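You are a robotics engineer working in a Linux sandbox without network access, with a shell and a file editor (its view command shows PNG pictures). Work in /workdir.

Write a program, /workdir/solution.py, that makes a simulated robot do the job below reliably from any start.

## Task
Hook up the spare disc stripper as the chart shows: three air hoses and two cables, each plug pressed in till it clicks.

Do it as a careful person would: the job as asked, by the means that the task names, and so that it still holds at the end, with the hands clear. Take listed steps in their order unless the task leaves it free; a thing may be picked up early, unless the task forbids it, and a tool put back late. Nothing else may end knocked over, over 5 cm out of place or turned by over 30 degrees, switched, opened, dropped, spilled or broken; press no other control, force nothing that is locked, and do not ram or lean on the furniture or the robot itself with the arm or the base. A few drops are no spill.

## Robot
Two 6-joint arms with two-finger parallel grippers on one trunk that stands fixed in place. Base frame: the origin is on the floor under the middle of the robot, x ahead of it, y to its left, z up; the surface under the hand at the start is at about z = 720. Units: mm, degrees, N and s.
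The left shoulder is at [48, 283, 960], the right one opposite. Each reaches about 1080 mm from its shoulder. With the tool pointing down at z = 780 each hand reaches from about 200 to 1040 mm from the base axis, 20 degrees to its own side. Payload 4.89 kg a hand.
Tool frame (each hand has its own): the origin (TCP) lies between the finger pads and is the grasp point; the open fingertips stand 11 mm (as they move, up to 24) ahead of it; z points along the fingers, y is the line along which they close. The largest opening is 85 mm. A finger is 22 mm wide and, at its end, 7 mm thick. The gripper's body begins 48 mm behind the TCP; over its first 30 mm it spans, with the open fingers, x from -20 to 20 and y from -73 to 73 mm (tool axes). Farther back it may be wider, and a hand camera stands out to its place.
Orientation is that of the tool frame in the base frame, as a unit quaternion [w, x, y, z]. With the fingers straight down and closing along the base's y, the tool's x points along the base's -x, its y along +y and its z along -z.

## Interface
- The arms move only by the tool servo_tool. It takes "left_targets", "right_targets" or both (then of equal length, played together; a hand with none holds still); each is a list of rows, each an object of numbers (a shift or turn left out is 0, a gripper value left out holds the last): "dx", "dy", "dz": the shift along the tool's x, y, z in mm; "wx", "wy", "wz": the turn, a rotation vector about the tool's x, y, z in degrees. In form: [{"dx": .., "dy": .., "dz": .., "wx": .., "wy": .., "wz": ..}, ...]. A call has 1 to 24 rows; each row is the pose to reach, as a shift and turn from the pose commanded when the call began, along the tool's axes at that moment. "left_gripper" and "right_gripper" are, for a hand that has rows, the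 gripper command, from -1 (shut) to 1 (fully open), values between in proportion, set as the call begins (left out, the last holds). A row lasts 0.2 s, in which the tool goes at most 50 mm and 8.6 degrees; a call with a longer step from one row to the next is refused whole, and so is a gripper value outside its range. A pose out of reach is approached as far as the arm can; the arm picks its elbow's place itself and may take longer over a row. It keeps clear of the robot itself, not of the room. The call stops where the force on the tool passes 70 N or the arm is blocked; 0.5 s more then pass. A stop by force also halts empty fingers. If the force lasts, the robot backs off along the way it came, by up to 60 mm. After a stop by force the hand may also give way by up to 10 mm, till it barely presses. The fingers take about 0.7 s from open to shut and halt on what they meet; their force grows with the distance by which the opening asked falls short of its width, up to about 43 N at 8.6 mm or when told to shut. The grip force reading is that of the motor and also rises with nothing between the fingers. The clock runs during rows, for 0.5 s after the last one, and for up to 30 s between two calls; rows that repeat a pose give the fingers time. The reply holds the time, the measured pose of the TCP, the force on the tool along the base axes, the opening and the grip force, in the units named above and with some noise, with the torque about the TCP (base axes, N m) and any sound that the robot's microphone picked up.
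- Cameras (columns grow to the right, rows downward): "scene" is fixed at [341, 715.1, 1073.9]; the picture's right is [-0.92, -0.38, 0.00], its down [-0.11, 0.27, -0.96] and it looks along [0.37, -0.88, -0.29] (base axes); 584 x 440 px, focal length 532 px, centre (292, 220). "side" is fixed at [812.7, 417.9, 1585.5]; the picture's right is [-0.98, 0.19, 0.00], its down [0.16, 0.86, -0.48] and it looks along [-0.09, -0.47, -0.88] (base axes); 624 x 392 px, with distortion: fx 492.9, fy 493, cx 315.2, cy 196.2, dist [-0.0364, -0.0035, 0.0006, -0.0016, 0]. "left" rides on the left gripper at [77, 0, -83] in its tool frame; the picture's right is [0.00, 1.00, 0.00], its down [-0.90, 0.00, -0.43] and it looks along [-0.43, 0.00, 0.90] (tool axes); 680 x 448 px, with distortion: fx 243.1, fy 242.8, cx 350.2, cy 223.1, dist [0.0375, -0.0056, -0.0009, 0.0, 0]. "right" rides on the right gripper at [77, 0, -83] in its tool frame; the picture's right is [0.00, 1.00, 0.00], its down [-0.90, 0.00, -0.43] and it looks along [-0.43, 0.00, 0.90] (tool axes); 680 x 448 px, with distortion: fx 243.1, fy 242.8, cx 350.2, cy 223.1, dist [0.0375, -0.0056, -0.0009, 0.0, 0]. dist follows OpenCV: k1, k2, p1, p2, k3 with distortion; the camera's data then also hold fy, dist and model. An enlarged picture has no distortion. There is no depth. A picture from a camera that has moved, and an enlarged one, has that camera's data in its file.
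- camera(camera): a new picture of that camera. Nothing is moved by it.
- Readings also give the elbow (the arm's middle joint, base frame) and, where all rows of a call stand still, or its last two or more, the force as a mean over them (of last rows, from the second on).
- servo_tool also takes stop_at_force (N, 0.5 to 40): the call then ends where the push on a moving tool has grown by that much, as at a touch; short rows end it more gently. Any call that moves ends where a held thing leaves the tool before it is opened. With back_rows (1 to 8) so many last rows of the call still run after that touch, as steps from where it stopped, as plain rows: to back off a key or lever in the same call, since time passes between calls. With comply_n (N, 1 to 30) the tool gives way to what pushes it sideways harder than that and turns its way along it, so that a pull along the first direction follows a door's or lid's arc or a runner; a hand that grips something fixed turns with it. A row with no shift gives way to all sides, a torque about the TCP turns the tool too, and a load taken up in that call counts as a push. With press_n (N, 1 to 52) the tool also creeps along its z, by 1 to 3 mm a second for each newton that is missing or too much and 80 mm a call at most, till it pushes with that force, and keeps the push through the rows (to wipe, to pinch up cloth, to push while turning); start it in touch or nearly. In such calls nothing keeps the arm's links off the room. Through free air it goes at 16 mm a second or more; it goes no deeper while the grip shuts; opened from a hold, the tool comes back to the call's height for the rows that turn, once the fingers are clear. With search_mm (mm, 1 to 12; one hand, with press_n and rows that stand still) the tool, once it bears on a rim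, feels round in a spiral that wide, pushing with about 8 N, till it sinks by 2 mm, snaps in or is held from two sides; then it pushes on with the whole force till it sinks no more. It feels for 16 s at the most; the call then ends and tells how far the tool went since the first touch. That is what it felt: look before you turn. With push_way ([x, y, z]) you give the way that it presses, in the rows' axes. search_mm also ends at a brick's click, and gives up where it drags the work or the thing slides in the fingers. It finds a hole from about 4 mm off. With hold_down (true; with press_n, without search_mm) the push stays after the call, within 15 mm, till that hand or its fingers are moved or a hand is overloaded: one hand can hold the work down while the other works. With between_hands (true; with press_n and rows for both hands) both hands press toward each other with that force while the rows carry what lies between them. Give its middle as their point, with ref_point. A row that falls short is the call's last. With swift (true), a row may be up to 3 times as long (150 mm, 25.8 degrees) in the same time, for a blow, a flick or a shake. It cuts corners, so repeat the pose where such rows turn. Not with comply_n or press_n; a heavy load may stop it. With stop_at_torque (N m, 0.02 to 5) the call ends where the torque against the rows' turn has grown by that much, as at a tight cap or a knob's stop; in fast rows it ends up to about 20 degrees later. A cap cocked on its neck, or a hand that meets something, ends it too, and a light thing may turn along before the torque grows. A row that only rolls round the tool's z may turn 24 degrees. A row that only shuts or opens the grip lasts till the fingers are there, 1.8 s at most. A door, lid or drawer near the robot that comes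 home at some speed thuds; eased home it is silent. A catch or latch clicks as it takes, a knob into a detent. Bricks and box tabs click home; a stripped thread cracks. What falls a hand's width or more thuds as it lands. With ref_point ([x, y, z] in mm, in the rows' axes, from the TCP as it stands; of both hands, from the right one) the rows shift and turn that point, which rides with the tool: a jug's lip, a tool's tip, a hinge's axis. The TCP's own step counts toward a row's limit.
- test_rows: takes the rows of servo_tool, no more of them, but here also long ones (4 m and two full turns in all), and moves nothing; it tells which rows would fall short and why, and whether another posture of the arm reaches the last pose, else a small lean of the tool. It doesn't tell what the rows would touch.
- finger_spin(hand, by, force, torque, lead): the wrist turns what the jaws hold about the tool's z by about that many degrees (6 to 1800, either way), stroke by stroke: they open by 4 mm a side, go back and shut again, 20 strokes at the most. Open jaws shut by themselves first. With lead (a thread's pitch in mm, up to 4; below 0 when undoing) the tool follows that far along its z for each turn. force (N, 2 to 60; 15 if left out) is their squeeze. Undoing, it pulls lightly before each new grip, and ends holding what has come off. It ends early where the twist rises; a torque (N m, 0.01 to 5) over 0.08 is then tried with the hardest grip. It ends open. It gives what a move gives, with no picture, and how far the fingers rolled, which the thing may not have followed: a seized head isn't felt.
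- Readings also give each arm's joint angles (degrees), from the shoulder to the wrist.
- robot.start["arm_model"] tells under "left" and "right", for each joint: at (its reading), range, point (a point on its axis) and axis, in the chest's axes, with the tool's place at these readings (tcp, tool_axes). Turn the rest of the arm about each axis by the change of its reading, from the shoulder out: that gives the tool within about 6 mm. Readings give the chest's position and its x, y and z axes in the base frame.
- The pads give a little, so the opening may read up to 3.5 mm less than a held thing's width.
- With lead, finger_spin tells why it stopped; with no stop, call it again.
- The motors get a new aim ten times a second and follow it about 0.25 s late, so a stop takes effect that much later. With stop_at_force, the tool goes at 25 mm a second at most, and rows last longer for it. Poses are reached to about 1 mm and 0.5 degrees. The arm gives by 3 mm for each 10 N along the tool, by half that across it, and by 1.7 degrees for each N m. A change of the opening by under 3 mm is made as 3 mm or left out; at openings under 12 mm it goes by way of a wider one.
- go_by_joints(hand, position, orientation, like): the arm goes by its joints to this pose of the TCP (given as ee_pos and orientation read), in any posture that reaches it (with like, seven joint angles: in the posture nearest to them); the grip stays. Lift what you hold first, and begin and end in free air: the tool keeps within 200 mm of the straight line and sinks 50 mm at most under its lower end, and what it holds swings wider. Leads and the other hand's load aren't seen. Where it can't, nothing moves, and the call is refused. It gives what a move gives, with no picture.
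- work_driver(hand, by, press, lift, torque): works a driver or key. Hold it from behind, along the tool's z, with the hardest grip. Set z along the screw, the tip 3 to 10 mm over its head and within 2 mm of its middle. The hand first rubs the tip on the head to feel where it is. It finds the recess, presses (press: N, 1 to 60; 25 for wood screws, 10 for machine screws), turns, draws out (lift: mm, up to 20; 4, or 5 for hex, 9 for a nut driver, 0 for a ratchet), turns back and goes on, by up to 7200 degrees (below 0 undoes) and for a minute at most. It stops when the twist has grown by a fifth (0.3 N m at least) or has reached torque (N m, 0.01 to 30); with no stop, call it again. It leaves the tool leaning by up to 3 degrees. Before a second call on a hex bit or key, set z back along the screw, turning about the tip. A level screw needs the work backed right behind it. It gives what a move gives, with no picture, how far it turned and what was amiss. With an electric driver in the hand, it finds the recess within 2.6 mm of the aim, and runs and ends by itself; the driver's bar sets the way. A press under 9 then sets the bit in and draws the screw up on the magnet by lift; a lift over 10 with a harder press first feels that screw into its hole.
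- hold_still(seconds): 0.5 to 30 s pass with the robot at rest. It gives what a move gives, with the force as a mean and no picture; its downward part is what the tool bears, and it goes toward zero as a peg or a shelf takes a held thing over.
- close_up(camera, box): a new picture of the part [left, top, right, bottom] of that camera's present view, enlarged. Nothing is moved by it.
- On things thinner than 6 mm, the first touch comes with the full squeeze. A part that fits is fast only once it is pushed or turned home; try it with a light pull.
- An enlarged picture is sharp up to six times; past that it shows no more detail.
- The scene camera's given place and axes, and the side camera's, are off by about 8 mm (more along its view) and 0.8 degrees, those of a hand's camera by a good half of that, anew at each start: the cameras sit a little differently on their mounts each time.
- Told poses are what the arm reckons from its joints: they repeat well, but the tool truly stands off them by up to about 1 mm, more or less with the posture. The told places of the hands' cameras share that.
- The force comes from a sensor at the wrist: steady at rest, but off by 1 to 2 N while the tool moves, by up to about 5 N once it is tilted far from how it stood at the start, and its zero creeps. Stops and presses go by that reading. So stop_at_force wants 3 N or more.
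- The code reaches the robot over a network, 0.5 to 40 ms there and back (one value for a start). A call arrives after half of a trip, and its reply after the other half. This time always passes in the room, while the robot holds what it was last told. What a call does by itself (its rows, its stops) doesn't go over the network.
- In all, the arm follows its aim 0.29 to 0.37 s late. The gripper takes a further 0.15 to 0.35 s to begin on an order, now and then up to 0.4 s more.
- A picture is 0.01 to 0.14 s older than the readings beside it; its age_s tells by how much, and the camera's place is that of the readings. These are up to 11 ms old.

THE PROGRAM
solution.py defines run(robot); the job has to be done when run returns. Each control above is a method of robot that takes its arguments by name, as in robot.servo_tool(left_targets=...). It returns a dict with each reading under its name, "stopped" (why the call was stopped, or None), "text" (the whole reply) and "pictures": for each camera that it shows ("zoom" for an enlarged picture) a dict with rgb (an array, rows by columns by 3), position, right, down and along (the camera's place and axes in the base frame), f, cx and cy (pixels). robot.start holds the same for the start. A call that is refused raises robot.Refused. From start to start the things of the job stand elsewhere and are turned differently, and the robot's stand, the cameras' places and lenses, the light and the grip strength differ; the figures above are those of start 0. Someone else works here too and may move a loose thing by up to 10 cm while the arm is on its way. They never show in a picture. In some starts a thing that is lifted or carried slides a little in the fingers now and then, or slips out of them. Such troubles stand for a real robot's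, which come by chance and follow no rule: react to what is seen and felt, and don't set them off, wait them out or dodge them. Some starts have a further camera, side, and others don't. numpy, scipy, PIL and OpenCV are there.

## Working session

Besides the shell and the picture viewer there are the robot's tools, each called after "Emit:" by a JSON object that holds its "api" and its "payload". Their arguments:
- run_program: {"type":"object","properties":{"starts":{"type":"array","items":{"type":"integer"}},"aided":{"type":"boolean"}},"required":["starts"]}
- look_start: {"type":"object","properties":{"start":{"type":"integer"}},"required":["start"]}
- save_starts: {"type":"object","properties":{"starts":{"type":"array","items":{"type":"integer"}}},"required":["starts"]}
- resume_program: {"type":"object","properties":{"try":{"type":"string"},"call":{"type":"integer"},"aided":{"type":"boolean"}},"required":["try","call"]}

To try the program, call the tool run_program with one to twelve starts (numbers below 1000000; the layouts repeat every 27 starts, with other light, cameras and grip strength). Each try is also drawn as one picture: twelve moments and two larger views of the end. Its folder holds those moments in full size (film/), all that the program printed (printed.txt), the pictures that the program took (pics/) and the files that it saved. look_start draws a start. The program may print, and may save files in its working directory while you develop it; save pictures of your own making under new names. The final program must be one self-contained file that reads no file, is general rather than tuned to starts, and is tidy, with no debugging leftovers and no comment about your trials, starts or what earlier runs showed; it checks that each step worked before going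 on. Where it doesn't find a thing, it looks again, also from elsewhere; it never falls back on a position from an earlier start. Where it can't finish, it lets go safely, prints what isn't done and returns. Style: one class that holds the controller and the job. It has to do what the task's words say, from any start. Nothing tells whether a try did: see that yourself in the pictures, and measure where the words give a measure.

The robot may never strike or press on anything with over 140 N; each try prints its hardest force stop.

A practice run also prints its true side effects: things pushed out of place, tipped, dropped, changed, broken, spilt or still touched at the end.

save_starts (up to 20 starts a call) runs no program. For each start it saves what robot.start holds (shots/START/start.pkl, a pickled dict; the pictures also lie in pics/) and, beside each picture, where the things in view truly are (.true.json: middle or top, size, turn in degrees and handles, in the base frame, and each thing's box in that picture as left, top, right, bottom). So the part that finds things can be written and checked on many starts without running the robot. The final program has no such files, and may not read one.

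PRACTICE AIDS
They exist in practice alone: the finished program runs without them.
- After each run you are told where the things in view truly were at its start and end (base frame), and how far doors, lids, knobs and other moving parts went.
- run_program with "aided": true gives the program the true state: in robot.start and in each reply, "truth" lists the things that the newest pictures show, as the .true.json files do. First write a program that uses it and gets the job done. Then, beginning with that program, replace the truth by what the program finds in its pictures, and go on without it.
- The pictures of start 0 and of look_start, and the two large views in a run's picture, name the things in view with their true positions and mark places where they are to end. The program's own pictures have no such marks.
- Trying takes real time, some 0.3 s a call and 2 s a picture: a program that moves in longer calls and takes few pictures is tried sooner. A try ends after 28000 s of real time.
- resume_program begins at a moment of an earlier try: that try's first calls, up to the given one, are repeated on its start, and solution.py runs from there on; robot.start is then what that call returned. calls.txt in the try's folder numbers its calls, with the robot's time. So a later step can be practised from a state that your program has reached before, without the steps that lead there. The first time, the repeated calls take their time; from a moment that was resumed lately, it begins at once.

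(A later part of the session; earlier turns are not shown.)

```bash
cd /workdir && cat src/b_geom.py
```

```text
# ---------------------------------------------------------------- geometry

def unit(v):
    v = np.asarray(v, float)
    return v / np.maximum(np.linalg.norm(v, axis=-1, keepdims=True), 1e-9)


def turn(vector):
    return Rotation.from_rotvec(vector, degrees=True).as_matrix()


def turn_vector(matrix):
    return Rotation.from_matrix(matrix).as_rotvec(degrees=True)


def heading(degrees):
    angle = np.radians(degrees)
    return np.stack([np.cos(angle), np.sin(angle), np.zeros_like(angle)], -1)


def angle_between(a, b):
    return float(np.degrees(np.arccos(np.clip(unit(a) @ unit(b), -1, 1))))


def near(point, places, distance):
    return any(np.linalg.norm(point - place) < distance for place in places)


def shifted(pose, shift):
    return pose[0] + shift, pose[1]


def posture(hand, position, axes):
    """The six joint angles for a tool pose, the corners of the arm and whether it reaches that far."""
    mirror = np.array([1.0, SIDE[hand], 1.0])
    tool_x, tool_z = axes[:, 0] * mirror, axes[:, 2] * mirror
    wrist = position * mirror - 242 * tool_z - ARM_BASE
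    radial = np.sqrt(max(wrist[0] ** 2 + wrist[1] ** 2 - 134 ** 2, 1.0))
    azimuth = np.arctan2(wrist[1], wrist[0]) + np.arctan2(134, radial)
    ahead = np.array([np.cos(azimuth), np.sin(azimuth), 0])
    across = np.array([-ahead[1], ahead[0], 0])
    rise = np.arctan2(tool_z @ ahead, -tool_z[2])
    link = np.cos(rise) * ahead + np.sin(rise) * UP
    out, up = radial - 100 * np.cos(rise), wrist[2] - 100 * np.sin(rise)
    bend = (out ** 2 + up ** 2 - 425 ** 2 - 392 ** 2) / (2 * 425 * 392)
    elbow = np.arccos(np.clip(bend, -1, 1))
    shoulder = np.arctan2(out, up) - np.arctan2(392 * np.sin(elbow), 425 + 392 * bend)
    roll = np.arctan2(np.linalg.det([link, tool_x, tool_z]), -link @ tool_x)
    joints = np.degrees([-azimuth, shoulder, elbow, shoulder + elbow + rise,
                         np.arccos(-tool_z @ across), roll])
    reaches = np.all(joints > (-90, -60, 14, -60, 20, -170)) and np.all(joints < (90, 108, 155, 265, 160, 170))
    knee = 425 * (np.sin(shoulder) * ahead + np.cos(shoulder) * UP)
    corner = wrist - 100 * link
    corners = [knee, corner + 127 * across, corner + 165 * across, corner, corner - 25 * link,
               wrist, wrist - 25 * tool_z, wrist + 110 * tool_z]
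    return Record(joints=joints, roll=joints[5], reaches=reaches, corners=(corners + ARM_BASE) * mirror)


def yaw_and_lean(hand, position, axes):
    """A tool pose as a yaw that follows the wrist joint and a lean in the yawed frame."""
    tool_z = axes[:, 2]
    lean = unit(np.cross(-UP, tool_z)) * angle_between(-UP, tool_z)
    flat = turn(-lean) @ axes @ FINGERS_DOWN
    yaw = np.degrees(np.arctan2(flat[1, 0], flat[0, 0]))
    arm = posture(hand, position, axes)
    middle = SIDE[hand] * (arm.roll - arm.joints[0])
    return (yaw - middle + 180) % 360 - 180 + middle, flat.T @ lean


def tool_axes(yaw=0.0, lean=(0, 0, 0)):
    return turn([0, 0, yaw]) @ turn(lean) @ FINGERS_DOWN


def toward_shoulder(hand, position):
    return unit((ARM_BASE * [1, SIDE[hand], 1] - position) * [1, 1, 0])


def within_reach(hand, pose):
    """A pose that is only passed through, drawn in as far as the arm needs."""
    options = (shifted(pose, gap * toward_shoulder(hand, pose[0])) for gap in range(0, 250, 15))
    return next((option for option in options if posture(hand, *option).reaches), pose)


def smooth_path(hand, start, goal, step):
    """Poses along a line that eases in and out, keeps the wrist in range and bows inward to stay within reach."""
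    (yaw0, lean0), (yaw1, lean1) = yaw_and_lean(hand, *start), yaw_and_lean(hand, *goal)
    inward = toward_shoulder(hand, (start[0] + goal[0]) / 2)
    count = int(max(1, np.linalg.norm(goal[0] - start[0]) / step, abs(yaw1 - yaw0) / 12))
    for bow in range(0, 200, 20):
        while True:
            poses = [(start[0] + s * (goal[0] - start[0]) + bow * np.sin(np.pi * s) * inward,
                      tool_axes(yaw0 + s * (yaw1 - yaw0), lean0 + s * (lean1 - lean0)))
                     for s in np.cumsum([0.5] + [1.0] * (count - 1) + [0.5]) / count]
            if all(np.linalg.norm(b[0] - a[0]) <= step and np.linalg.norm(turn_vector(a[1].T @ b[1])) < 8
                   for a, b in zip([start] + poses, poses)):
                break
            count += 1
        reached = [posture(hand, *pose).reaches for pose in poses]
        if all(reached[1:]) or not reached[-1]:
            break
    return poses


def route(hand, corners, step=45.0):
    corners = [corners[0], *(within_reach(hand, corner) for corner in corners[1:-1]), corners[-1]]
    return [pose for leg in zip(corners, corners[1:]) for pose in smooth_path(hand, *leg, step)]


def overhead(pose):
    """The pose high over a low one; far out it is lower and drawn in, to stay within reach."""
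    position, axes = pose
    far = np.clip((position[0] - 800) / 80, 0, 1)
    return np.array([position[0] - 25 * far, position[1], max(position[2], BENCH_Z + 215 - 65 * far)]), axes


# ---------------------------------------------------------------- cameras

def make_view(picture, mount):
    """A picture with its camera, corrected by the mount's error (shift and turn in camera axes)."""
    axes = Rotation.from_matrix(np.array([picture[k] for k in ("right", "down", "along")]).T).as_matrix()
    return Record(rgb=picture["rgb"], origin=np.array(picture["position"]) + axes @ mount[:3],
                  axes=axes @ turn(mount[3:]), focal=np.array([picture["f"], picture.get("fy", picture["f"])]),
                  centre=np.array([picture["cx"], picture["cy"]]) - 0.5, lens=picture.get("dist"))


def project(view, points):
    """Pixels (column, row) of points; those behind the camera land far outside the picture."""
    local = (np.asarray(points) - view.origin) @ view.axes
    depth = np.maximum(local[..., 2], 1e-2)
    x, y = local[..., 0] / depth, local[..., 1] / depth
    if view.lens is not None:
        k1, k2, p1, p2, k3 = view.lens
        x, y = np.clip(x, -3, 3), np.clip(y, -3, 3)
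        r = np.minimum(x * x + y * y, 4)
        gain = 1 + r * (k1 + r * (k2 + r * k3))
        x, y = (x * gain + 2 * p1 * x * y + p2 * (r + 2 * x * x),
                y * gain + p1 * (r + 2 * y * y) + 2 * p2 * x * y)
    return np.stack([x, y], -1) * view.focal + view.centre


def sample(image, pixels):
    """The image's values at pixels of any array shape; zero outside it."""
    flat = np.clip(pixels, -9, 9999).astype(np.float32).reshape(-1, 2)
    padded = np.zeros((-(-len(flat) // 256) * 256, 2), np.float32)
    padded[:len(flat)] = flat
    values = cv2.remap(image, padded.reshape(-1, 256, 2), None, cv2.INTER_LINEAR)
    return values.reshape((-1,) + image.shape[2:])[:len(flat)].reshape(pixels.shape[:-1] + image.shape[2:])


def level_grid(centre, half_x, half_y, pitch):
    xs, ys = (np.arange(-half, half + pitch / 2, pitch) for half in (half_x, half_y))
    return np.asarray(centre, float) + np.stack(np.meshgrid(xs, ys, [0.0], indexing="ij"), -1)[:, :, 0]


# ---------------------------------------------------------------- finding the plate

def roundness(view, grid):
    """For each point of a level grid, how much of the picture round it a socket's rings explain."""
    pitch = abs(grid[0, 1, 1] - grid[0, 0, 1])
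    grey = sample(view.rgb[..., 1].astype(np.float32), project(view, grid)).astype(float)
    reach = np.arange(-int(12.5 / pitch), int(12.5 / pitch) + 1) * pitch
    radius = np.hypot(*np.meshgrid(reach, reach))
    discs = [np.zeros_like(radius)] + [np.clip((edge - radius) / pitch + 0.5, 0, 1)
                                       for edge in (2.6, 3.6, 4.6, 5.8, 7.7, 10.0, 11.5)]
    whole = discs[-1] / discs[-1].sum()
    mean = cv2.filter2D(grey, -1, whole)
    variance = np.maximum(cv2.filter2D(grey ** 2, -1, whole) - mean ** 2, 0)
    explained = 0
    for inner, outer in zip(discs, discs[1:]):
        ring = outer - inner
        explained += ring.sum() / discs[-1].sum() * (cv2.filter2D(grey, -1, ring / ring.sum()) - mean) ** 2
    return explained / (variance + 4)


def find_plate(view):
    """The plate's pose (x, y, z, yaw) from the pattern of sockets in one picture, or None."""
    below = view.origin + view.axes[:, 2] * (view.origin[2] - BENCH_Z)
    grid = level_grid([below[0], below[1], BENCH_Z + 34], 300, 640, 1.0)
    response = roundness(view, grid)
    peaks = (response == ndimage.maximum_filter(response, 15)) & (response > 0.35)
    order = np.argsort(-response[peaks])[:30]
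    spots, weights = (grid[peaks] @ [1, 1j, 0])[order], response[peaks][order]
    model = np.array([x + 1j * y for x, y, top in SOCKETS.values() if top < 40])
    best, pose = 3.0, None
    for a, b in itertools.permutations(spots, 2):
        for m, n in itertools.combinations(model, 2):
            similarity = (b - a) / (n - m)
            if abs(n - m) < 100 or abs(abs(similarity) - 1) > 0.08 or similarity.real < 0:
                continue
            misses = abs((a + similarity * (model - m))[:, None] - spots)
            score = (weights * np.exp(-(misses / 3.5) ** 2)).max(1).sum()
            if score > best:
                origin = a - similarity * m
                best, pose = score, np.array([origin.real, origin.imag, BENCH_Z, np.angle(similarity, deg=True)])
    return pose


def find_sockets(view, places, reach):
    """Pixels of those sockets that show within reach of their expected places, by name."""
    pitch, rim = 0.4, 32
    grids, responses = {}, {}
    for name, place in places.items():
        if sample(view.rgb, project(view, place)).any() and angle_between(view.origin - place, UP) < 58:
            grid = level_grid(place, reach + rim * pitch, reach + rim * pitch, pitch)
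            grids[name], responses[name] = grid[rim:-rim, rim:-rim], roundness(view, grid)[rim:-rim, rim:-rim]
    found = {}
    for name, response in responses.items():
        row, column = np.unravel_index(response.argmax(), response.shape)
        if response.max() > 0.6 and 1 < min(row, column) and max(row, column) < len(response) - 2:
            window = np.s_[row - 2:row + 3, column - 2:column + 3]
            weights = np.maximum(response[window] - 0.88 * response.max(), 0)
            found[name] = project(view, np.tensordot(weights, grids[name][window], 2) / weights.sum())
    return found


def plate_to_base(plate, local):
    return plate[:3] + np.asarray(local, float) @ turn([0, 0, plate[3]]).T


def adjust(plate, mounts, sightings):
    """The plate's pose and the cameras' mounts that best explain all sightings of sockets."""
    def pixel_errors(x):
        errors = []
        for hand, picture, found in sightings:
            view = make_view(picture, x[4:].reshape(2, 6)[HANDS.index(hand)])
            places = plate_to_base(x[:4], [SOCKETS[name] for name in found])
            errors.append((project(view, places) - list(found.values())).ravel())
        return np.concatenate(errors)

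    def residuals(x):
        expected = np.r_[(x[2] - BENCH_Z) / 0.15, x[4:] / np.tile([5, 5, 8, 0.5, 0.5, 0.5], 2)]
        return np.r_[pixel_errors(x), 0.5 * expected]

    x = least_squares(residuals, np.r_[plate, mounts["left"], mounts["right"]], loss="soft_l1").x
    return x[:4], dict(zip(HANDS, x[4:].reshape(2, 6))), float(np.median(abs(pixel_errors(x))))
```

```bash
cd /workdir && cat src/c_plug.py
```

```text
# ---------------------------------------------------------------- colours

def ramp(value, zero, one):
    return np.clip((value - zero) / (one - zero), 0, 1)


def white_of(view, plate):
    """A camera's colour cast, from the bare steel at the plate's front."""
    strip = plate_to_base(plate, level_grid([-68, ROW_MIDDLE, 4], 8, 250, 4))
    colours = sample(view.rgb, project(view, strip)).reshape(-1, 3).astype(float)
    colours = colours[(colours.min(1) > 20) & (colours.max(1) < 240)]
    return np.median(colours / colours.mean(1, keepdims=True), 0) if len(colours) else np.ones(3)


def add_colours(view, white):
    """Give a view its brightness and, for each colour of the job, a map from 0 to 1."""
    rgb = cv2.GaussianBlur(view.rgb.astype(np.float32) / white.astype(np.float32), (0, 0), 0.6)
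    view.logs = np.log(rgb + 4)
    red, blue = view.logs[..., 0] - view.logs[..., 1], view.logs[..., 2] - view.logs[..., 1]
    view.light = rgb.max(2)
    view.maps = {
        "red": ramp(red, 0.25, 0.55) * ramp(blue, -0.7, -0.4),
        "blue": ramp(blue, 0.17, 0.38),
        "yellow": ramp(blue, -0.35, -0.7) * ramp(red, -0.15, 0.0) * ramp(red, 0.6, 0.4),
        "green": ramp(red, -0.3, -0.48) * ramp(blue, -0.22, -0.36),
        "grey": ramp(np.hypot(red + 0.02, blue), 0.18, 0.09),
        "bench": ramp(np.hypot(red + 0.23, blue + 0.16), 0.17, 0.12),
    }
    return view


def in_sight(view, points):
    return sample(view.open, project(view, points)) > 0.5


def box_corners(box):
    return np.array(list(itertools.product(box[:2], box[2:4], box[4:])), float)


def blank_out(view, field, bodies):
    """A copy of a field that is zero wherever one of these bodies, each given by its corners, shows."""
    field = field.copy()
    for corners in bodies:
        pixels = np.clip(project(view, corners), -20000, 20000)
        cv2.fillConvexPoly(field, cv2.convexHull(np.rint(pixels).astype(np.int32)), 0)
    return field


def field_beside(view, plate, boxes):
    """A view's open field, less where these local boxes show."""
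    return blank_out(view, view.open, [plate_to_base(plate, box_corners((*box[:4], 0, box[4]))) for box in boxes])


def find_chart(views, plate):
    """The middle and yaw of the chart's lower edge, as a pose (x, y, z, yaw), or None."""
    along = np.linspace(-1, 1, 29) * (CHART_HALF_WIDTH - 6)
    ends = np.array([-1, 1]).repeat(3) * (CHART_HALF_WIDTH + np.tile([8, 16, 24], 2))
    card = np.outer(along, [0, 1, 0]) + 6 * CHART_SLOPE
    bench = np.r_[np.outer(along, [0, 1, 0]) - [6, 0, 0], np.outer(ends, [0, 1, 0]) + 3 * CHART_SLOPE]
    middles = plate_to_base(plate, level_grid([290, ROW_MIDDLE, 0], 140, 400, 4)[:, ::2]).reshape(-1, 3)
    best, pose = 0.5, None
    for yaw in plate[3] + np.arange(-24, 25, 1.5):
        shares = []
        for points, colour in ((card, "grey"), (bench, "bench")):
            places = middles[:, None] + points @ turn([0, 0, yaw]).T
            pixels = [project(view, places) for view in views]
            seen = [sample(view.open, p) for view, p in zip(views, pixels)]
            match = sum(s * sample(view.maps[colour], p) for view, p, s in zip(views, pixels, seen))
            shares.append(((match + 0.05) / (sum(seen) + 0.1)).mean(1))
        score = shares[0] * shares[1]
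        if score.max() > best:
            best, pose = score.max(), np.r_[middles[score.argmax()], yaw]
    return pose


# ---------------------------------------------------------------- finding plugs

def plug_likeness(view, colour, centres, axes):
    """How well one picture agrees with a plug at each of these poses, up to about 1."""
    sides = unit(np.cross(axes, centres - view.origin))

    def read(image, stations, offsets=(0,)):
        s, t = np.array(list(itertools.product(stations, offsets)), float).T[..., None]
        return sample(image, project(view, centres[:, None] + s * axes[:, None] + t * sides[:, None]))

    own = view.maps[colour]
    body_light = read(view.light, (-16, -9, -2)).min(1, keepdims=True) + 1

    def darkness(stations, offsets=(0,)):
        return ramp(read(view.light, stations, offsets) / body_light, 0.75, 0.4).mean(1)

    body = read(own, (-19, -14, -9, -5, -1), (-5, 0, 5)).mean(1)
    beside = read(own, (-16, -9, -2), (-11, 11)).mean(1)
    collar = read(view.maps["grey"], (4, 7), (-2, 2)).mean(1)
    lead = read(own, (-31, -34)).mean(1)
    boot = darkness((-24.5,))
    if colour == "grey":
        boot *= 1 - 0.5 * darkness((-24.5,), (-8, 8))
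        pin = darkness((12, 16, 19), (-2, 2)) * (1 - 0.6 * darkness((13, 18), (-9, 9)) - 0.4 * darkness((5, 27)))
        return body * (0.15 + 0.27 * (1 - beside) + 0.33 * pin + 0.18 * boot + 0.05 * collar + 0.05 * lead)
    pin = darkness((12, 16, 19)) if colour in CABLES else read(view.maps["grey"], (12, 16, 19)).mean(1)
    return body * (0.3 + 0.25 * (1 - beside) + 0.15 * pin + 0.1 * boot + 0.12 * collar + 0.08 * lead)


def sphere_directions(count):
    height = 1 - 2 * (np.arange(count) + 0.5) / count
    return heading(137.508 * np.arange(count)) * np.sqrt(1 - height ** 2)[:, None] + height[:, None] * UP


def best_likeness(views, colour, centres, axes, spread=3.0):
    """The plug that fits the pictures best, starting from these guesses."""
    random = np.random.default_rng(0)
    for stage in range(9):
        scores = np.mean([plug_likeness(view, colour, centres, axes) for view in views], 0)
        lowest = centres[:, 2] + np.minimum(-19 * axes[:, 2], 9 * axes[:, 2]) - BODY_RADIUS - BENCH_Z
        scores -= 0.03 * np.maximum(-lowest - 1, 0) + 0.0015 * abs(lowest) + 0.03 * abs(axes[:, 2])
        top = np.argsort(-scores)[:12]
        best = Record(colour=colour, centre=centres[top[0]], axis=axes[top[0]], likeness=scores[top[0]])
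        parents = np.resize(top, 180)
        noise = random.normal(size=(2, 180, 3)) * 0.8 ** stage
        noise[:, :len(top)] = 0
        axes, centres = unit(axes[parents] + 0.15 * noise[1]), centres[parents] + spread * noise[0]
    return best


def plug_guesses(views, colour, plate, allowed, lookalikes):
    """Likely plugs of one colour in wide pictures, the likeliest first; lookalikes are local boxes to pass over."""
    floor = plate_to_base(plate, level_grid([60, ROW_MIDDLE, BODY_RADIUS], 332, 620, 4))
    space = floor[:, :, None] + np.arange(0, 80, 6.0)[:, None] * UP
    pixels = [project(view, space) for view in views]
    seen = [sample(field_beside(view, plate, lookalikes), p) for view, p in zip(views, pixels)]

    def bodies(view):
        own = view.maps[colour]
        return cv2.GaussianBlur(cv2.morphologyEx(own, cv2.MORPH_TOPHAT, np.ones((25, 25))), (0, 0), 3)

    def pins(view):
        light = cv2.GaussianBlur(view.light, (0, 0), 1.2)
        return 1 - light / (cv2.morphologyEx(light, cv2.MORPH_CLOSE, np.ones((15, 15))) + 8)

    guesses, directions = [], sphere_directions(260)
    for feature, station, count in [(bodies, BODY_MIDDLE, 25)] + [(pins, 15.5, 60)] * (colour in CABLES):
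        votes = sum(s * sample(feature(view), p) for view, p, s in zip(views, pixels, seen))
        votes = votes / (sum(seen) + 0.3) - 0.002 * (space[..., 2] - BENCH_Z)
        peaks = (votes == ndimage.maximum_filter(votes, 5)) & (votes > 0.15)
        anchors = space[peaks][np.argsort(-votes[peaks])]
        for anchor in anchors[allowed(anchors)][:count]:
            clear = [view for view in views if in_sight(view, anchor) and not behind_block(view, anchor, plate)]
            if clear:
                guess = best_likeness(clear, colour, anchor - station * directions, directions)
                guess.likeness -= 0.1 / len(clear)
                guesses.append(guess)
    return sorted(guesses, key=lambda guess: -guess.likeness)


def base_to_plate(plate, points):
    return (np.asarray(points) - plate[:3]) @ turn([0, 0, plate[3]])


def box_distance(local, boxes):
    """Distance of local points from the nearest of these boxes; below zero inside one."""
    nearest = np.full(local.shape[:-1], np.inf)
    for x0, x1, y0, y1, top in boxes:
        x, y = np.maximum(x0 - local[..., 0], local[..., 0] - x1), np.maximum(y0 - local[..., 1], local[..., 1] - y1)
        nearest = np.minimum(nearest, np.maximum(np.maximum(x, y), local[..., 2] - top))
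    return nearest


def seated_box(name):
    x, y, top = SOCKETS[name]
    return x - 8, x + 8, y - 8, y + 8, top + 36


def behind_block(view, point, plate):
    ray = point + np.arange(6, 120, 3.0)[:, None] * unit(view.origin - point)
    return box_distance(base_to_plate(plate, ray), BLOCKS).min() < 0


def plug_profile(colour):
    pin = 4.33 if colour in CABLES else 3.45
    return np.array(PLUG_PROFILE + [(9.01, pin), (PIN_TIP - 1.5, pin), (PIN_TIP, pin - 1.5)]).T


def plug_outline(view, plug):
    """Points on the plug's visible edges, and the direction across the edge at each."""
    stations, radii = plug_profile(plug.colour)
    side = unit(np.cross(plug.axis, plug.centre - view.origin))
    front = np.cross(plug.axis, side)
    distance = (view.origin - plug.centre) @ front
    points, tangents = [], []
    for station in (-25.5, -23.5, -20.5, -18, -15, -12, -9, -6, -3, -0.5, 3, 7, 11, 14, 17, 19.5):
        radius, next_radius = np.interp([station, station + 0.1], stations, radii)
        for sign in (-1, 1):
            points.append(station * plug.axis + radius * unit(sign * side + radius / distance * front))
            tangents.append(0.1 * plug.axis + (next_radius - radius) * sign * side)
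    eye = (view.origin - plug.centre) @ plug.axis
    rims = [(-27, 2.9 if eye > -27 else 2.0, (-25, 25)), (-22, 5.0 if eye > -22 else 3.9, (-35, -12, 12, 35)),
            (-18.9, 7.8, (-55, -20, 20, 55)), (1, 7.7, np.linspace(-60, 60, 9)), (9, 7.5, np.linspace(-56, 56, 7)),
            (PIN_TIP, radii[-1], np.array([-35, 0, 35]) + 180 * (eye > PIN_TIP))]
    for station, radius, angles in rims:
        for cos, sin, _ in heading(np.array(angles, float)):
            points.append(station * plug.axis + radius * (cos * front + sin * side))
            tangents.append(cos * side - sin * front)
    points = np.array(points)
    rays = unit(view.origin - plug.centre - points)
    passed = points[:, None] + np.arange(1, 40.0)[:, None] * rays[:, None]
    depth = (np.interp(passed @ plug.axis, stations, radii, 0, 0)
             - np.linalg.norm(np.cross(passed, plug.axis), axis=-1))
    visible = (depth.max(1) < 0.35) & in_sight(view, plug.centre + points)
    return plug.centre + points[visible], unit(np.cross(tangents, rays))[visible]


def edge_strengths(view, points, normals, offsets, blur):
    """Contrast across the edge at these offsets from each point, in brightness and in hue."""
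    logs = sample(view.logs, project(view, points[:, None] + offsets[:, None] * normals[:, None]))
    width = blur / (offsets[1] - offsets[0])
    slopes = ndimage.gaussian_filter1d(logs, width, axis=1, order=1, mode="nearest") * 2.5 * width
    light = slopes.mean(2, keepdims=True)
    return np.sqrt(light[..., 0] ** 2 + 4 * ((slopes - light) ** 2).sum(2))


def fit_plug(view, guess):
    """Fit a plug's outline to an enlarged picture; its support is the share of the outline that is seen."""
    plug = Record(colour=guess.colour, centre=guess.centre, axis=guess.axis, eye=view.origin, support=0.0)
    random = np.random.default_rng(0)
    for reach, blur in ((4.5, 0.5), (2.0, 0.3), (1.0, 0.18), (1.0, 0.18)):
        points, normals = plug_outline(view, plug)
        if len(points) < 20:
            return plug
        offsets = np.linspace(-reach, reach, 61)
        swings = np.linalg.svd(plug.axis[None])[2][1:]
        rows = np.c_[normals, np.cross(points - plug.centre, normals) @ swings.T]
        strengths = edge_strengths(view, points, normals, offsets, blur)
        if reach > 1:
            shares = strengths / (strengths + 0.4 * strengths.max(1, keepdims=True) + 0.1)
            scale = reach * np.array([0.4, 0.4, 0.4, 0.025, 0.025])
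            elite = np.zeros((1, 5))
            for stage in range(10):
                tries = np.r_[elite, np.resize(elite, (400, 5)) + random.normal(size=(400, 5)) * scale * 0.75 ** stage]
                index = np.clip(np.rint((tries @ rows.T / reach + 1) * 30), 0, 60).astype(int)
                scores = shares[np.arange(len(rows)), index].mean(1) - 0.001 * ((tries / scale) ** 2).sum(1)
                elite = tries[np.argsort(-scores)[:20]]
            change = elite[0]
        else:
            peak = (strengths * np.exp(-(offsets / 1.2) ** 2)).argmax(1)
            misses, contrast = offsets[peak], strengths[np.arange(len(rows)), peak]
            change = np.zeros(5)
            for tolerance in (0.5, 0.3, 0.2, 0.15, 0.15):
                weights = ramp(contrast, 0.03, 0.4) / (1 + ((misses - rows @ change) / tolerance) ** 2) / 0.1
                change = np.linalg.lstsq(np.r_[rows * weights[:, None], np.diag([0.25, 0.25, 0.25, 6, 6])],
                                         np.r_[misses * weights, np.zeros(5)], rcond=None)[0]
            plug.support = np.mean((abs(misses - rows @ change) < 0.3) & (contrast > 0.12))
        plug.centre = plug.centre + change[:3]
        plug.axis = turn(np.degrees(change[3:] @ swings)) @ plug.axis
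    return plug


def measure_plug(view, guess):
    """The plug that an enlarged picture shows near a guess, or None."""
    sight = unit(guess.centre - view.origin)
    starts = [guess]
    for sign in (1, -1):
        centres = guess.centre + np.linspace(-20, 20, 10)[:, None] * guess.axis
        start = best_likeness([view], guess.colour, centres, np.tile(sign * guess.axis, (10, 1)), spread=2.0)
        start.centre = start.centre + sight * ((guess.centre - start.centre) @ sight)
        starts.append(start)
    plug = max((fit_plug(view, start) for start in starts), key=lambda fit: fit.support)
    plug = fit_plug(view, plug)
    plug.likeness = plug_likeness(view, plug.colour, plug.centre[None], plug.axis[None])[0]
    return plug if plug.support > 0.45 and plug.likeness > 0.5 and plug.support + plug.likeness > 1.2 else None


def measure_held(view, pose, colour, held):
    """A held plug's pose in the tool frame, which may have changed from the given one, or None."""
    position, axes = pose
    pivot = position + axes @ (held.centre + GRIP_STATION * held.axis)
    fits = []
    for swing, slide in itertools.product((0, -8, 8, -18, 18, -32, 32), (0, -5, 5)):
        axis = axes @ turn([0, swing, 0]) @ held.axis
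        fits.append(fit_plug(view, Record(colour=colour, centre=pivot + (slide - GRIP_STATION) * axis, axis=axis)))
    scores = np.array([fit.support - 0.02 * np.linalg.norm(np.cross(fit.centre - pivot, fit.axis))
                       - abs(fit.axis @ axes[:, 1]) for fit in fits])
    if scores.max() < 0.42:
        return None
    weights = np.maximum(scores - scores.max() + 0.08, 0)
    centre, axis = np.average([(fit.centre - position, fit.axis) for fit in fits], 0, weights) @ axes
    return Record(centre=centre, axis=unit(axis * [1, 0.5, 1]), alone=foreign_share(view, fits[scores.argmax()]) < 0.05)


def foreign_share(view, plug):
    """How much of a gripped plug's body and of the gaps beside it shows the colour of another lead."""
    side = unit(np.cross(plug.axis, plug.centre - view.origin))
    pixels = project(view, [plug.centre + s * plug.axis + t * side for s in range(-18, 0, 2) for t in range(-10, 11)])
    return sum(np.mean(sample(view.maps[colour], pixels) > 0.8) for colour in set(CHART) - {plug.colour, "grey"})


def measure_standing(view, colour, socket):
    """How far a plug stands out of its socket beyond being home, or None if none is seen there."""
    view.open = blank_out(view, view.open, [socket + box_corners((-8, 8, -8, 8, -20, -4))])
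    fits = [fit_plug(view, Record(colour=colour, centre=socket + (SEATED_HEIGHT + gap) * UP, axis=-UP))
            for gap in (0, 0.5, 3, 7)]
    fit = max(fits, key=lambda fit: fit.support - angle_between(fit.axis, -UP) / 100)
    body = sample(view.maps[colour], project(view, fit.centre - np.outer(np.arange(1, 21), fit.axis))).mean()
    if fit.support < 0.6 or body < 0.3 or angle_between(fit.axis, -UP) > 20:
        return None
    return np.linalg.lstsq(np.c_[UP, fit.centre - fit.eye], fit.centre - socket, rcond=None)[0][0] - SEATED_HEIGHT


def fuse(fits):
    """One plug from its fits in several pictures, each of which is sure only across its line of sight."""
    centres, axes = [], []
    for fit in fits:
        distance = np.linalg.norm(fit.centre - fit.eye)
        sight = (fit.centre - fit.eye) / distance
        along, across = (np.outer(v, v) for v in (sight, unit(np.cross(sight, fit.axis))))
        centres.append(((np.eye(3) - along) / (distance / 300) ** 2 + along / (distance / 160) ** 4, fit.centre))
        axes.append((across / 0.025 ** 2 + (np.eye(3) - across) / (distance / 4500) ** 2, fit.axis))

    def mean(terms):
        spread = np.linalg.inv(sum(weight for weight, _ in terms))
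        return spread @ sum(weight @ value for weight, value in terms), spread[2]

    (centre, centre_spread), (axis, axis_spread) = mean(centres), mean(axes)
    height = centre[2] - BENCH_Z - BODY_RADIUS
    lies_flat = max(height, 0) ** 2 / centre_spread[2] + axis[2] ** 2 / axis_spread[2] < 6
    if lies_flat or height < 0:
        centre = centre - height * centre_spread / centre_spread[2]
    if lies_flat:
        axis = axis - axis[2] * axis_spread / axis_spread[2]
    return Record(colour=fits[0].colour, centre=centre, axis=unit(axis), fits=fits)


def trace_lead(views, plug, length, plate, solid):
    """Points 8 mm apart along the lead that leaves a plug, and how plainly each shows in the wide pictures."""
    steel = [PLATE] + BLOCKS if plug.colour == "grey" else []
    ridges = []
    for view in views:
        field = cv2.erode(field_beside(view, plate, steel), np.ones((5, 5)))
        ridge = cv2.morphologyEx(view.maps[plug.colour], cv2.MORPH_TOPHAT, np.ones((13, 13)))
        ridges.append(np.dstack([field * np.sqrt(cv2.GaussianBlur(ridge, (0, 0), 0.8)), view.open]))

    def plainness(points):
        values, seen = np.array([sample(ridge, project(view, points)) for view, ridge in zip(views, ridges)]).T
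        return (0.3 * np.sort(values)[:, -2] + 0.7 * values.sum(1) / (seen.sum(1) + 0.5)
                - 0.0015 * abs(points[:, 2] - BENCH_Z))

    random = np.random.default_rng(0)
    paths, scores = (plug.centre - np.outer([19, 27], plug.axis))[None], np.zeros(1)
    for _ in range(int(length / 8)):
        parents = np.resize(np.arange(len(paths)), 20000)
        before = unit(paths[:, -1] - paths[:, -2])[parents]
        after = unit(before + random.choice([0.2, 0.45], (len(before), 1)) * random.normal(size=before.shape))
        points, bends = paths[parents, -1] + 8 * after, np.linalg.norm(after - before, axis=1)
        fresh = np.linalg.norm(paths[parents, :-1] - points[:, None], axis=2).min(1) > 12
        scores = (scores[parents] + fresh * plainness(points) - bends * np.minimum(1.5 * bends, 0.7)
                  - (solid(points) | (bends > 0.8)))
        order = np.argsort(-scores)
        cells = np.rint(np.c_[points / 5, 2 * after][order]) @ random.random(6)
        kept = order[np.sort(np.unique(cells, return_index=True)[1])[:2000]]
        paths, scores = np.concatenate([paths[parents[kept]], points[kept, None]], 1), scores[kept]
    return paths[0, 1:], plainness(paths[0, 1:])


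# ---------------------------------------------------------------- the hand's shape

def hand_boxes(opening):
    """The hand as boxes (x from, x to, y from, y to, z from, z to) in the tool frame, pads first."""
    half = opening / 2
    tip = np.sqrt(57 ** 2 - (half - 6) ** 2) - 33
    finger = [(11, half, half + 7, tip - 38, tip), (8, half + 7, half + 13, tip - 38, tip - 6),
              (14, half, half + 16, tip - 55, tip - 38), (14, half + 16, half + 30, tip - 58, tip - 43),
              (17, half / 2 + 4, half / 2 + 48, -56, tip - 58), (19, 0, 60 + half / 4, -82, -56)]
    boxes = [(-x, x, sign * y0, sign * y1, z0, z1) for x, y0, y1, z0, z1 in finger for sign in (-1, 1)]
    return boxes + [(-16, 16, -25, 25, -100, -48), (-34, 34, -36, 36, -150, -100),
                    (-56, -30, -14, 14, -122, -81), (62, 97, -13, 13, -117, -84)]


def open_field(view, pose, opening):
    """The part of a hand camera's picture that its own fingers leave free."""
    field = np.zeros(view.rgb.shape[:2], np.float32)
    field[2:-2, 2:-2] = 1
    return blank_out(view, field, [pose[0] + box_corners(box) @ pose[1].T for box in hand_boxes(opening)[:-3]])


@functools.lru_cache(None)
def hand_points(opening):
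    """Points spread over the hand's surface, in the tool frame."""
    points = []
    for box in hand_boxes(opening):
        ends = np.reshape(box, (3, 2))
        pitch = 6 if ends[2, 1] > 0 else 12
        grid = np.array(list(itertools.product(*(np.linspace(a, b, int(abs(b - a) / pitch) + 2) for a, b in ends))))
        points.append(grid[(grid[..., None] == ends).any((1, 2))])
    return np.concatenate(points)


def pad_contact(held):
    """The stations of a held plug's axis that lie between the pads."""
    stations = np.arange(-70, 70, 0.25)
    x, _, z = (held.centre + stations[:, None] * held.axis).T
    return stations[(abs(x) < PAD_HALF_WIDTH) & (z < PAD_TIP) & (z > PAD_TIP - 38)]


@functools.lru_cache(None)
def hold(lean, depth, camera_side=1):
    """A plug's pose in the tool frame: lean is its angle to the fingers, depth how far they reach past its axis."""
    cos, sin, _ = heading(lean)
    axis, to_wrist = np.array([camera_side * sin, 0, cos]), np.array([camera_side * cos, 0, -sin])
    held = Record(centre=(depth - PAD_HALF_WIDTH * abs(cos) - PAD_TIP * sin) * to_wrist, axis=axis)
    held.centre = held.centre + (pad_contact(held).mean() - GRIP_STATION) * axis
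    return held


def plug_frame(axis, toward):
    toward = unit(toward - (toward @ axis) * axis)
    return np.array([axis, toward, np.cross(axis, toward)]).T


def tool_pose(held, centre, axis, to_wrist):
    """The tool pose that puts a held plug at this centre and axis, with the wrist on the given side of it."""
    axes = plug_frame(axis, to_wrist) @ plug_frame(held.axis, -UP).T
    return centre - axes @ held.centre, axes
```

```bash
cd /workdir && cat src/z_dev.py t33.py t36.py h2.sh lg.sh; cat story.py; ls shots | head -50
```

```text
# ======================================================== development wrapper
import pickle, time, traceback
np.set_printoptions(suppress=True, precision=1, linewidth=220)
_L = None; _J = None; _PICS = []; _T = {}
def log(*a):
    print(f"[{_J.reply['t']:.0f} c{_J.robot.n}]", *a, file=_L, flush=True)
def _pl(p):
    if not p: return str(p)
    return f"{p.centre} h{np.degrees(np.arctan2(p.axis[1], p.axis[0])):.0f} e{np.degrees(np.arcsin(p.axis[2])):.0f}" + ''.join(f" {k[0]}{getattr(p, k):.2f}" for k in ('support', 'likeness') if hasattr(p, k))
def _hd(h):
    return str(h) if not h else f"{h.centre} lean {np.degrees(np.arctan2(h.axis[0], h.axis[2])):.1f}{'' if getattr(h, 'alone', 1) else ' CAUGHT'}"
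def _truth(col):
    return [(t['centre'], t['yaw'], t.get('tilt')) for t in _T.get('last', []) if t['name'].startswith(col) and t['name'].endswith('plug')]
class _Robot:
    def __init__(self, r): self.r = r; self.start = r.start; self.Refused = r.Refused; self.n = 0
    def __getattr__(self, k):
        def f(**a):
            out = getattr(self.r, k)(**a); self.n += 1
            print(self.n, k, {q: (len(v), np.round(list(v[-1].values()), 1).tolist()) if 'targets' in q else v for q, v in a.items()}, '\n', out['text'], file=_T['texts'], flush=True)
            if out.get('truth'): _T['last'] = out['truth']
            if k == 'servo_tool' and (out['stopped'] or 'heard' in out['text'] or 'press_n' in a or 'out of reach' in out['text']):
                h = 'left' if 'left_targets' in a else 'right'
                log('    servo', h, {q: a[q] for q in ('stop_at_force', 'press_n') if q in a}, out[h + '_ee_pos'], out[h + '_wrist_force'], 'open', out[h + '_opening'], str(out['stopped'])[:90], [l for l in out['text'].split('\n') if 'heard' in l or 'search' in l or 'out of reach' in l])
            if k == 'servo_tool' and _FILM and max(np.linalg.norm(list(v[-1].values())) for q, v in a.items() if 'targets' in q) > 25 and _J.chart is not None:
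                _snap()
            return out
        return f
_FILM = False
def _snap():
    S = _J.robot.start['pictures']; cam = 'side' if 'side' in S else 'scene'
    px = project(make_view(S[cam], np.zeros(6)), plate_to_base(_J.plate, [[x, y, z] for x in (-170, 230) for y in (-380, 330) for z in (0, 130)]))
    h, w = S[cam]['rgb'].shape[:2]; box = np.r_[np.maximum(px.min(0), 0), np.minimum(px.max(0), [w, h])].astype(int).tolist()
    n = _J.robot.n; im = _J.robot.close_up(camera=cam, box=box)['pictures']['zoom']['rgb']; cv2.imwrite(f'f{n:03d}.png', im[..., ::-1])
def _wrap(owner, name, show):
    old = owner[name] if isinstance(owner, dict) else getattr(owner, name, None)
    if old is None: return
    def f(*a, **k):
        t = time.process_time(); out = old(*a, **k); s = show(out, *a)
        if s is not None: log(name, s, f"({time.process_time() - t:.1f}s)")
        return out
    if isinstance(owner, dict): owner[name] = f
    else: setattr(owner, name, f)
def _gr(g, *a):
    return str(g) if not g else f"{g.hand} {_pl(g.plug)} -> {g.socket} held {_hd(g.held)} wrist {g.to_wrist.round(2).tolist()} open {g.opening} cost {g.cost:.0f}"
def _view(v, s, hand, p):
    q = {k: x for k, x in p.items() if k != 'rgb'}
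    cv2.imwrite(f'v{s.robot.n:03d}.png', p['rgb'][..., ::-1])
    q.update(hand=hand, tool=s.pose(hand), opening=s.opening(hand), n=s.robot.n, truth=_T.get('last'), seated=set(s.seated)); _PICS.append(q)
def _state(s):
    pickle.dump({k: v for k, v in vars(s).items() if k not in ('robot', 'reply', 'views')}, open(f'state_{s.robot.n}.pkl', 'wb'))
_wrap(Hookup, 'view', _view)
_wrap(Hookup, 'calibrate', lambda o, s: f"{o} {s.plate} {s.mounts}")
_wrap(globals(), 'find_chart', lambda o, *a: str(o))
_wrap(globals(), 'measure_plug', lambda o, v, g: '      ' + _pl(o))
_wrap(Hookup, 'confirm', lambda o, s, g: f"  {_pl(g)} => {_pl(o)}")
_wrap(Hookup, 'find_plugs', lambda o, s, c, n: f"{c} {n} {[_pl(p) for p in o]} TRUE {_truth(c)}")
_wrap(Hookup, 'plan_drawing', lambda g, *a: g and _gr(g) + f' aim {g.aim.centre}')
_wrap(Hookup, 'plan_plugging', _gr); _wrap(Hookup, 'plan_shifting', _gr); _wrap(Hookup, 'plan_tugging', _gr)
_wrap(Hookup, 'grip', lambda o, s, h, w: f'{w} reads {s.opening(h)} force {s.reply[h + "_finger_force"]}' if 0 < w < 20 else None)
_wrap(Hookup, 'pick', lambda o, s, g: f"{o} open {s.opening(g.hand)}")
_wrap(Hookup, 'look_in_hand', lambda o, s, g: f"{o and _hd(g.held)} open {s.opening(g.hand)} " + (f"base {s.pose(g.hand)[0] + s.pose(g.hand)[1] @ g.held.centre} tilt {angle_between(s.pose(g.hand)[1] @ g.held.axis, -UP):.1f}" if o else '') + f" TRUE {_truth(g.plug.colour)}")
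_wrap(Hookup, 'insert', lambda o, s, h, home, *a: f"{o} off {s.pose(h)[0] - home[0]}")
_wrap(Hookup, 'sweep', lambda o, s, g, home, k: f"{k}")
_wrap(Hookup, 'reseat', lambda o, s, *a: (_state(s), f"{a}")[1])
_wrap(globals(), 'measure_standing', lambda o, v, c, k: f'{c} {k} {o and round(o, 1)}')
_wrap(Hookup, 'tug', lambda o, s, g: (_state(s), 'done')[1])
_wrap(Hookup, 'unplug', lambda o, s, *a: f"{a} {bool(o)}"); _wrap(Hookup, 'lay_out', lambda o, s, g: (_state(s), 'done')[1])
_wrap(Hookup, 'haul', lambda o, *a: None if o else 'FAILED')
_wrap(Hookup, 'carry', lambda o, *a: None if o else 'FAILED')
_wrap(Hookup, 'lay_down', lambda o, s, g: 'done')
_wrap(Hookup, 'resting_pose', lambda o, *a: f"      {o[0] and o[0][0]} cost {o[1]:.0f}")
_wrap(Hookup, 'inspect', lambda o, s, *a: f"{o} {sorted(s.seated)}")
_wrap(Hookup, 'handle', lambda o, s, g: (_state(s), f"seated {len(s.seated)} real {time.time() - _T['t0']:.0f}")[1])
def run(robot):
    global _L, _J
    _L = open('log.txt', 'w'); _T['t0'] = time.time()
    _J = Hookup(_Robot(robot)); _T['texts'] = open('texts.txt', 'w')
    exec(open('/workdir/dev.cfg').read(), globals())
    if robot.start['t'] > 1:
        cfg = eval(open('/workdir/resume.cfg').read())
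        if isinstance(cfg, list):
            _t = lambda c: float(open('/workdir/runs/' + c['state'].split('/')[0] + '/calls.txt').read().split('\n')[c['call'] - 1].split()[1])
            cfg = min(cfg, key=lambda c: abs(_t(c) - robot.start['t']))
        st = pickle.load(open('/workdir/runs/' + cfg['state'], 'rb')); vars(_J).update(st); _J.robot.n = cfg['call']
        _J.robot.start = pickle.load(open(f"/workdir/shots/{cfg['start']}/start.pkl", 'rb')) if 'start' in cfg else robot.start
        Hookup.calibrate = lambda s: True
        if cfg.get('code'): Hookup.run = lambda s: exec(cfg['code'], dict(globals(), self=s))
    try:
        _J.run()
    except Exception:
        log(traceback.format_exc()); print('CRASH', traceback.format_exc()[-300:])
    pickle.dump(dict(pics=_PICS, **{k: v for k, v in vars(_J).items() if k not in ('robot', 'reply', 'views')}), open('data.pkl', 'wb'))
    log('END', sorted(set(SOCKETS) - _J.seated), 'real', round(time.time() - _T['t0']))
# first blue sighting and first plan, per layout (latest dev run of each)
import glob,re,numpy as np
best={}
for f in sorted(glob.glob('runs/*/log.txt')):
    T=open(f).read()
    m=re.search(r'calibrate True \[(.*?)\]',T)
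    p=re.search(r"find_plugs blue 2 \['\[(.*?)\] h(-?\d+).*?'\[(.*?)\] h(-?\d+)",T)
    if not m or not p: continue
    best[int(f.split('start')[1].split('/')[0])%27]=(f[5:-8],np.array(m.group(1).split(),float),[(np.array(p.group(i).split(),float),int(p.group(i+1))) for i in (1,3)])
if __name__=='__main__':
    import pickle,types
    from lib import *
    st=pickle.load(open('shots/16/start.pkl','rb'))
    Hookup.clutter=lambda s,p:np.zeros(p.shape[:-1])
    for L,(r,plate,P) in sorted(best.items()):
        J=Hookup(types.SimpleNamespace(start=st)); J.plate=plate
        plugs=[Record(colour='blue',centre=c,axis=heading(h)) for c,h in sorted(P,key=lambda p:-p[0][1])]
        g=J.plan_plugging(plugs,['AIR','P']); s=''
        if not g:
            g=J.plan_shifting(plugs); s=str((J.resting_pose(g,g.pose)[0][0]-plate[:3]).round())
        print(L,plate.round(),[((p.centre-plate[:3])[:2].round().astype(int).tolist()) for p in plugs],[bool(J.plan_plugging([p],['P'])) for p in plugs],'LR'[g.plug is plugs[1]],g.hand,g.socket,round(g.cost),s)
# outcome of first insertions against how far the fingers' lowest corner stands above the collar's face
import glob,re,numpy as np
R=[]
for f in sorted(glob.glob('runs/*/log.txt')):
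    if int(f[5:8])<27: continue
    held=None;sock=None;first=False
    for l in open(f):
        if m:=re.search(r'plan_plugging .* -> (\w+) .*lean (\d+)',l): sock=m[1];plan=int(m[2]);first=True
        if m:=re.search(r'look_in_hand \[(.*?)\] lean (-?[\d.]+)',l): held=(np.array(m[1].split(),float),np.radians(float(m[2])))
        if (m:=re.search(r'insert (\w+) off \[(.*?)\]',l)) and first:
            c,a=held; ax=np.array([np.sin(a),0,np.cos(a)]); first=False
            R.append((9-(np.array([11,0,24])-c)@ax,m[1]=='True',float(m[2].split()[2]),np.degrees(a),sock,f[5:-8]))
g=np.array([r[:4] for r in R])
for lo,hi in zip([-9,1,2,3,4,5,6,7],[1,2,3,4,5,6,7,20]):
    s=g[(g[:,0]>=lo)&(g[:,0]<hi)]; print(lo,hi,len(s),'fail',int((s[:,1]==0).sum()),'off ok',np.round(np.median(s[s[:,1]==1,2]),1) if s[:,1].any() else None)
for r in sorted(R)[:14]: print(np.round(r[0],1),*r[1:3],round(r[3]),*r[4:])
print('short by <2:',[(round(r[0],1),r[2],round(r[3]),r[4],r[5]) for r in R if not r[1] and r[2]<2])
python3 hic.py "$@" | grep -v "plan_plugging None\|haul FAILED" | sed 's/ -> None//; s/ held \[[^]]*\]//; s/ wrist \[[^]]*\]//; s/TRUE.*//; s/{.stop_at_force.: /F/; s/ open 22 cost/ cost/; s/ 727.9//g; s/(\(left\|right\) hand)//; s/\.[0-9]\b//g; s/ e-\?0\b//g' | uniq | cut -c1-115
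cut -c1-${2:-215} runs/$1/log.txt | grep -v "measure_plug\|^  \|confirm\|handle seated\|calibrate" | sed -e "s/(right hand)\|(left hand)//; s/: the force on the tool changed by as much as was asked; the c\?//; s/{'stop_at_force': \([0-9]*\)}/F\1/; s/ None \[\]//; s/([0-9.]*s)$//; s/\.0\b//g; s/, / /g; s/  */ /g"
import sys,json,glob,numpy as np
run=sys.argv[1]; a,b=int(sys.argv[2]),int(sys.argv[3])
C=[l.split() for l in open(f'runs/{run}/calls.txt')]
F=sorted((f for f in glob.glob(f'runs/{run}/pics/*.json') if '/000_' not in f),key=lambda f:int(f.split('/')[-1].split('_')[0]))
F=dict(zip([int(c[0]) for c in C if c[3]!='servo_tool'],F))
if len(sys.argv)>4: print(*[F[int(n)][:-4]+'png' for n in sys.argv[4:]]); sys.exit()
out=[];t0=0
for c in C:
    n,t,k=int(c[0]),float(c[1]),c[3]; dt=t-t0; t0=t
    if not a<=n<=b: continue
    if k=='servo_tool': out.append('s'); continue
    if k=='camera': out.append(f'W{n}:{t:.0f};'); continue
    j=json.load(open(F[n]))
    d,al=np.array(j['down']),np.array(j['along']); x=-0.9*d-0.43*al; z=-0.43*d+0.9*al; p=np.array(j['position'])-77*x+83*z
    out.append('z' if p[2]>835 else f' {n}({p[0]:.0f},{p[1]:.0f},{p[2]:.0f})')
import re
s=''.join(out); s=re.sub(r'(s?W([\d:]+);W[\d:]+;z*)+',lambda m:f'\n{m[2]} W{m[0].count("W")//2} ',s); s=re.sub(r's{3,}',lambda m:f's{len(m[0])}',s); s=re.sub(r'z{3,}',lambda m:f'z{len(m[0])}',s); print(s)
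0
1
10
11
12
13
14
15
16
17
176117
18
19
2
20
21
22
23
236708
24
25
26
27
28
296166
3
344421
39
393693
4
428232
47
5
54
6
60010
63800
674226
680794
691796
7
767585
775270
8
9
```

```bash
cd /workdir && python3 t36.py; python3 t33.py
```

```text
-9 1 17 fail 5 off ok -0.2
1 2 7 fail 0 off ok -0.6
2 3 18 fail 0 off ok -0.5
3 4 130 fail 4 off ok -0.4
4 5 329 fail 10 off ok -0.5
5 6 312 fail 8 off ok -0.7
6 7 46 fail 1 off ok -0.8
7 20 13 fail 0 off ok -0.9
-2.2 False 1.9 60 EYE 080_start641801
-2.2 False 1.9 47 EYE 073_start30005
-2.0 False 1.9 46 EYE 073_start477206
-1.7 False 2.2 46 IN 073_start176117
-1.6 False 1.0 46 EYE 073_start296360
-1.0 True 0.6 46 EYE 067_start296166
-0.5 True 0.3 60 EYE 080_start40873
-0.3 True 0.1 45 OUT 067_start129982
-0.1 True -0.3 46 B 067_start373327
-0.1 True 0.1 46 OUT 073_start296360
0.1 True -0.3 45 EYE 039_start519944
0.3 True 0.0 45 OUT 067_start557706
0.3 True -0.1 49 B 073_start641801
0.5 True -0.6 45 EYE 050_start344421
short by <2: [(np.float64(4.9), -4.9, 47, 'OPEN', '028_start28'), (np.float64(-1.6), 1.0, 46, 'EYE', '073_start296360'), (np.float64(-2.2), 1.9, 47, 'EYE', '073_start30005'), (np.float64(-2.0), 1.9, 46, 'EYE', '073_start477206'), (np.float64(-2.2), 1.9, 60, 'EYE', '080_start641801')]
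0 [698.  -1. 720.  -0.] [[-99, 254], [-118, -86]] [False, True] R right P 26 
1 [697. -50. 720.   0.] [[-118, 172], [-129, -168]] [True, True] L left P 17 
2 [698.  50. 720.  -0.] [[-114, 134], [-117, -207]] [True, True] L left P 29 
3 [698.  49. 720.   0.] [[-150, 238], [-98, -98]] [True, False] L left P 2 
4 [698.  -0. 720.  -0.] [[-117, 199], [-106, -141]] [True, True] L left P 10 
5 [698.  50. 720.  -0.] [[-148, 161], [-117, -178]] [True, True] L left P 17 
6 [698. -50. 720.  -0.] [[-119, 60], [-116, -279]] [True, True] L left P 58 
7 [698.  50. 720.  -0.] [[-106, 124], [-95, -216]] [True, False] L left P 45 
8 [698.  49. 720.  -0.] [[-98, 268], [-109, -72]] [False, True] R right P 19 
9 [698.  99. 721.   0.] [[-96, 138], [-116, -201]] [False, True] R right P 86 
10 [698. 149. 720.   0.] [[-105, 162], [-97, -178]] [True, False] L left P 26 
11 [698. -51. 720.  -0.] [[-113, 190], [-157, -147]] [True, True] L left P 16 
12 [698.  99. 720.  -0.] [[-112, 187], [-102, -153]] [True, False] L left P 15 
13 [699.  -0. 720.  -0.] [[-134, 211], [-126, -129]] [True, True] L left P 10 
14 [698.  49. 720.  -0.] [[-120, 159], [-107, -181]] [True, True] L left P 24 
15 [699.  50. 720.  -0.] [[-135, 157], [-124, -182]] [True, True] L left P 18 
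16 [698.  -0. 720.  -0.] [[-96, 57], [-100, -284]] [False, False] L left None 59 [-128.   46.   30.]
17 [698.  50. 720.   0.] [[-125, 180], [-102, -159]] [True, True] L left P 17 
18 [698.  -0. 720.  -0.] [[-122, 118], [-136, -222]] [True, True] L left P 27 
19 [698.  50. 721.  -0.] [[-144, 103], [-110, -235]] [True, True] L left P 44 
20 [698. -50. 720.  -0.] [[-109, 114], [-137, -225]] [True, True] L left P 28 
21 [698.  50. 720.  -0.] [[-123, 76], [-141, -263]] [True, True] L left P 40 
22 [699.  50. 721.  -0.] [[-120, 53], [-118, -287]] [True, True] L left P 59 
23 [698.   0. 720.  -0.] [[-134, 149], [-102, -189]] [True, True] L left P 31 
24 [697. -51. 720.   0.] [[-113, 185], [-142, -154]] [True, True] L left P 16 
25 [699.  50. 720.  -0.] [[-110, 148], [-126, -192]] [True, True] L left P 20 
26 [698. -50. 720.   0.] [[-115, 153], [-134, -187]] [True, True] L left P 21 
```

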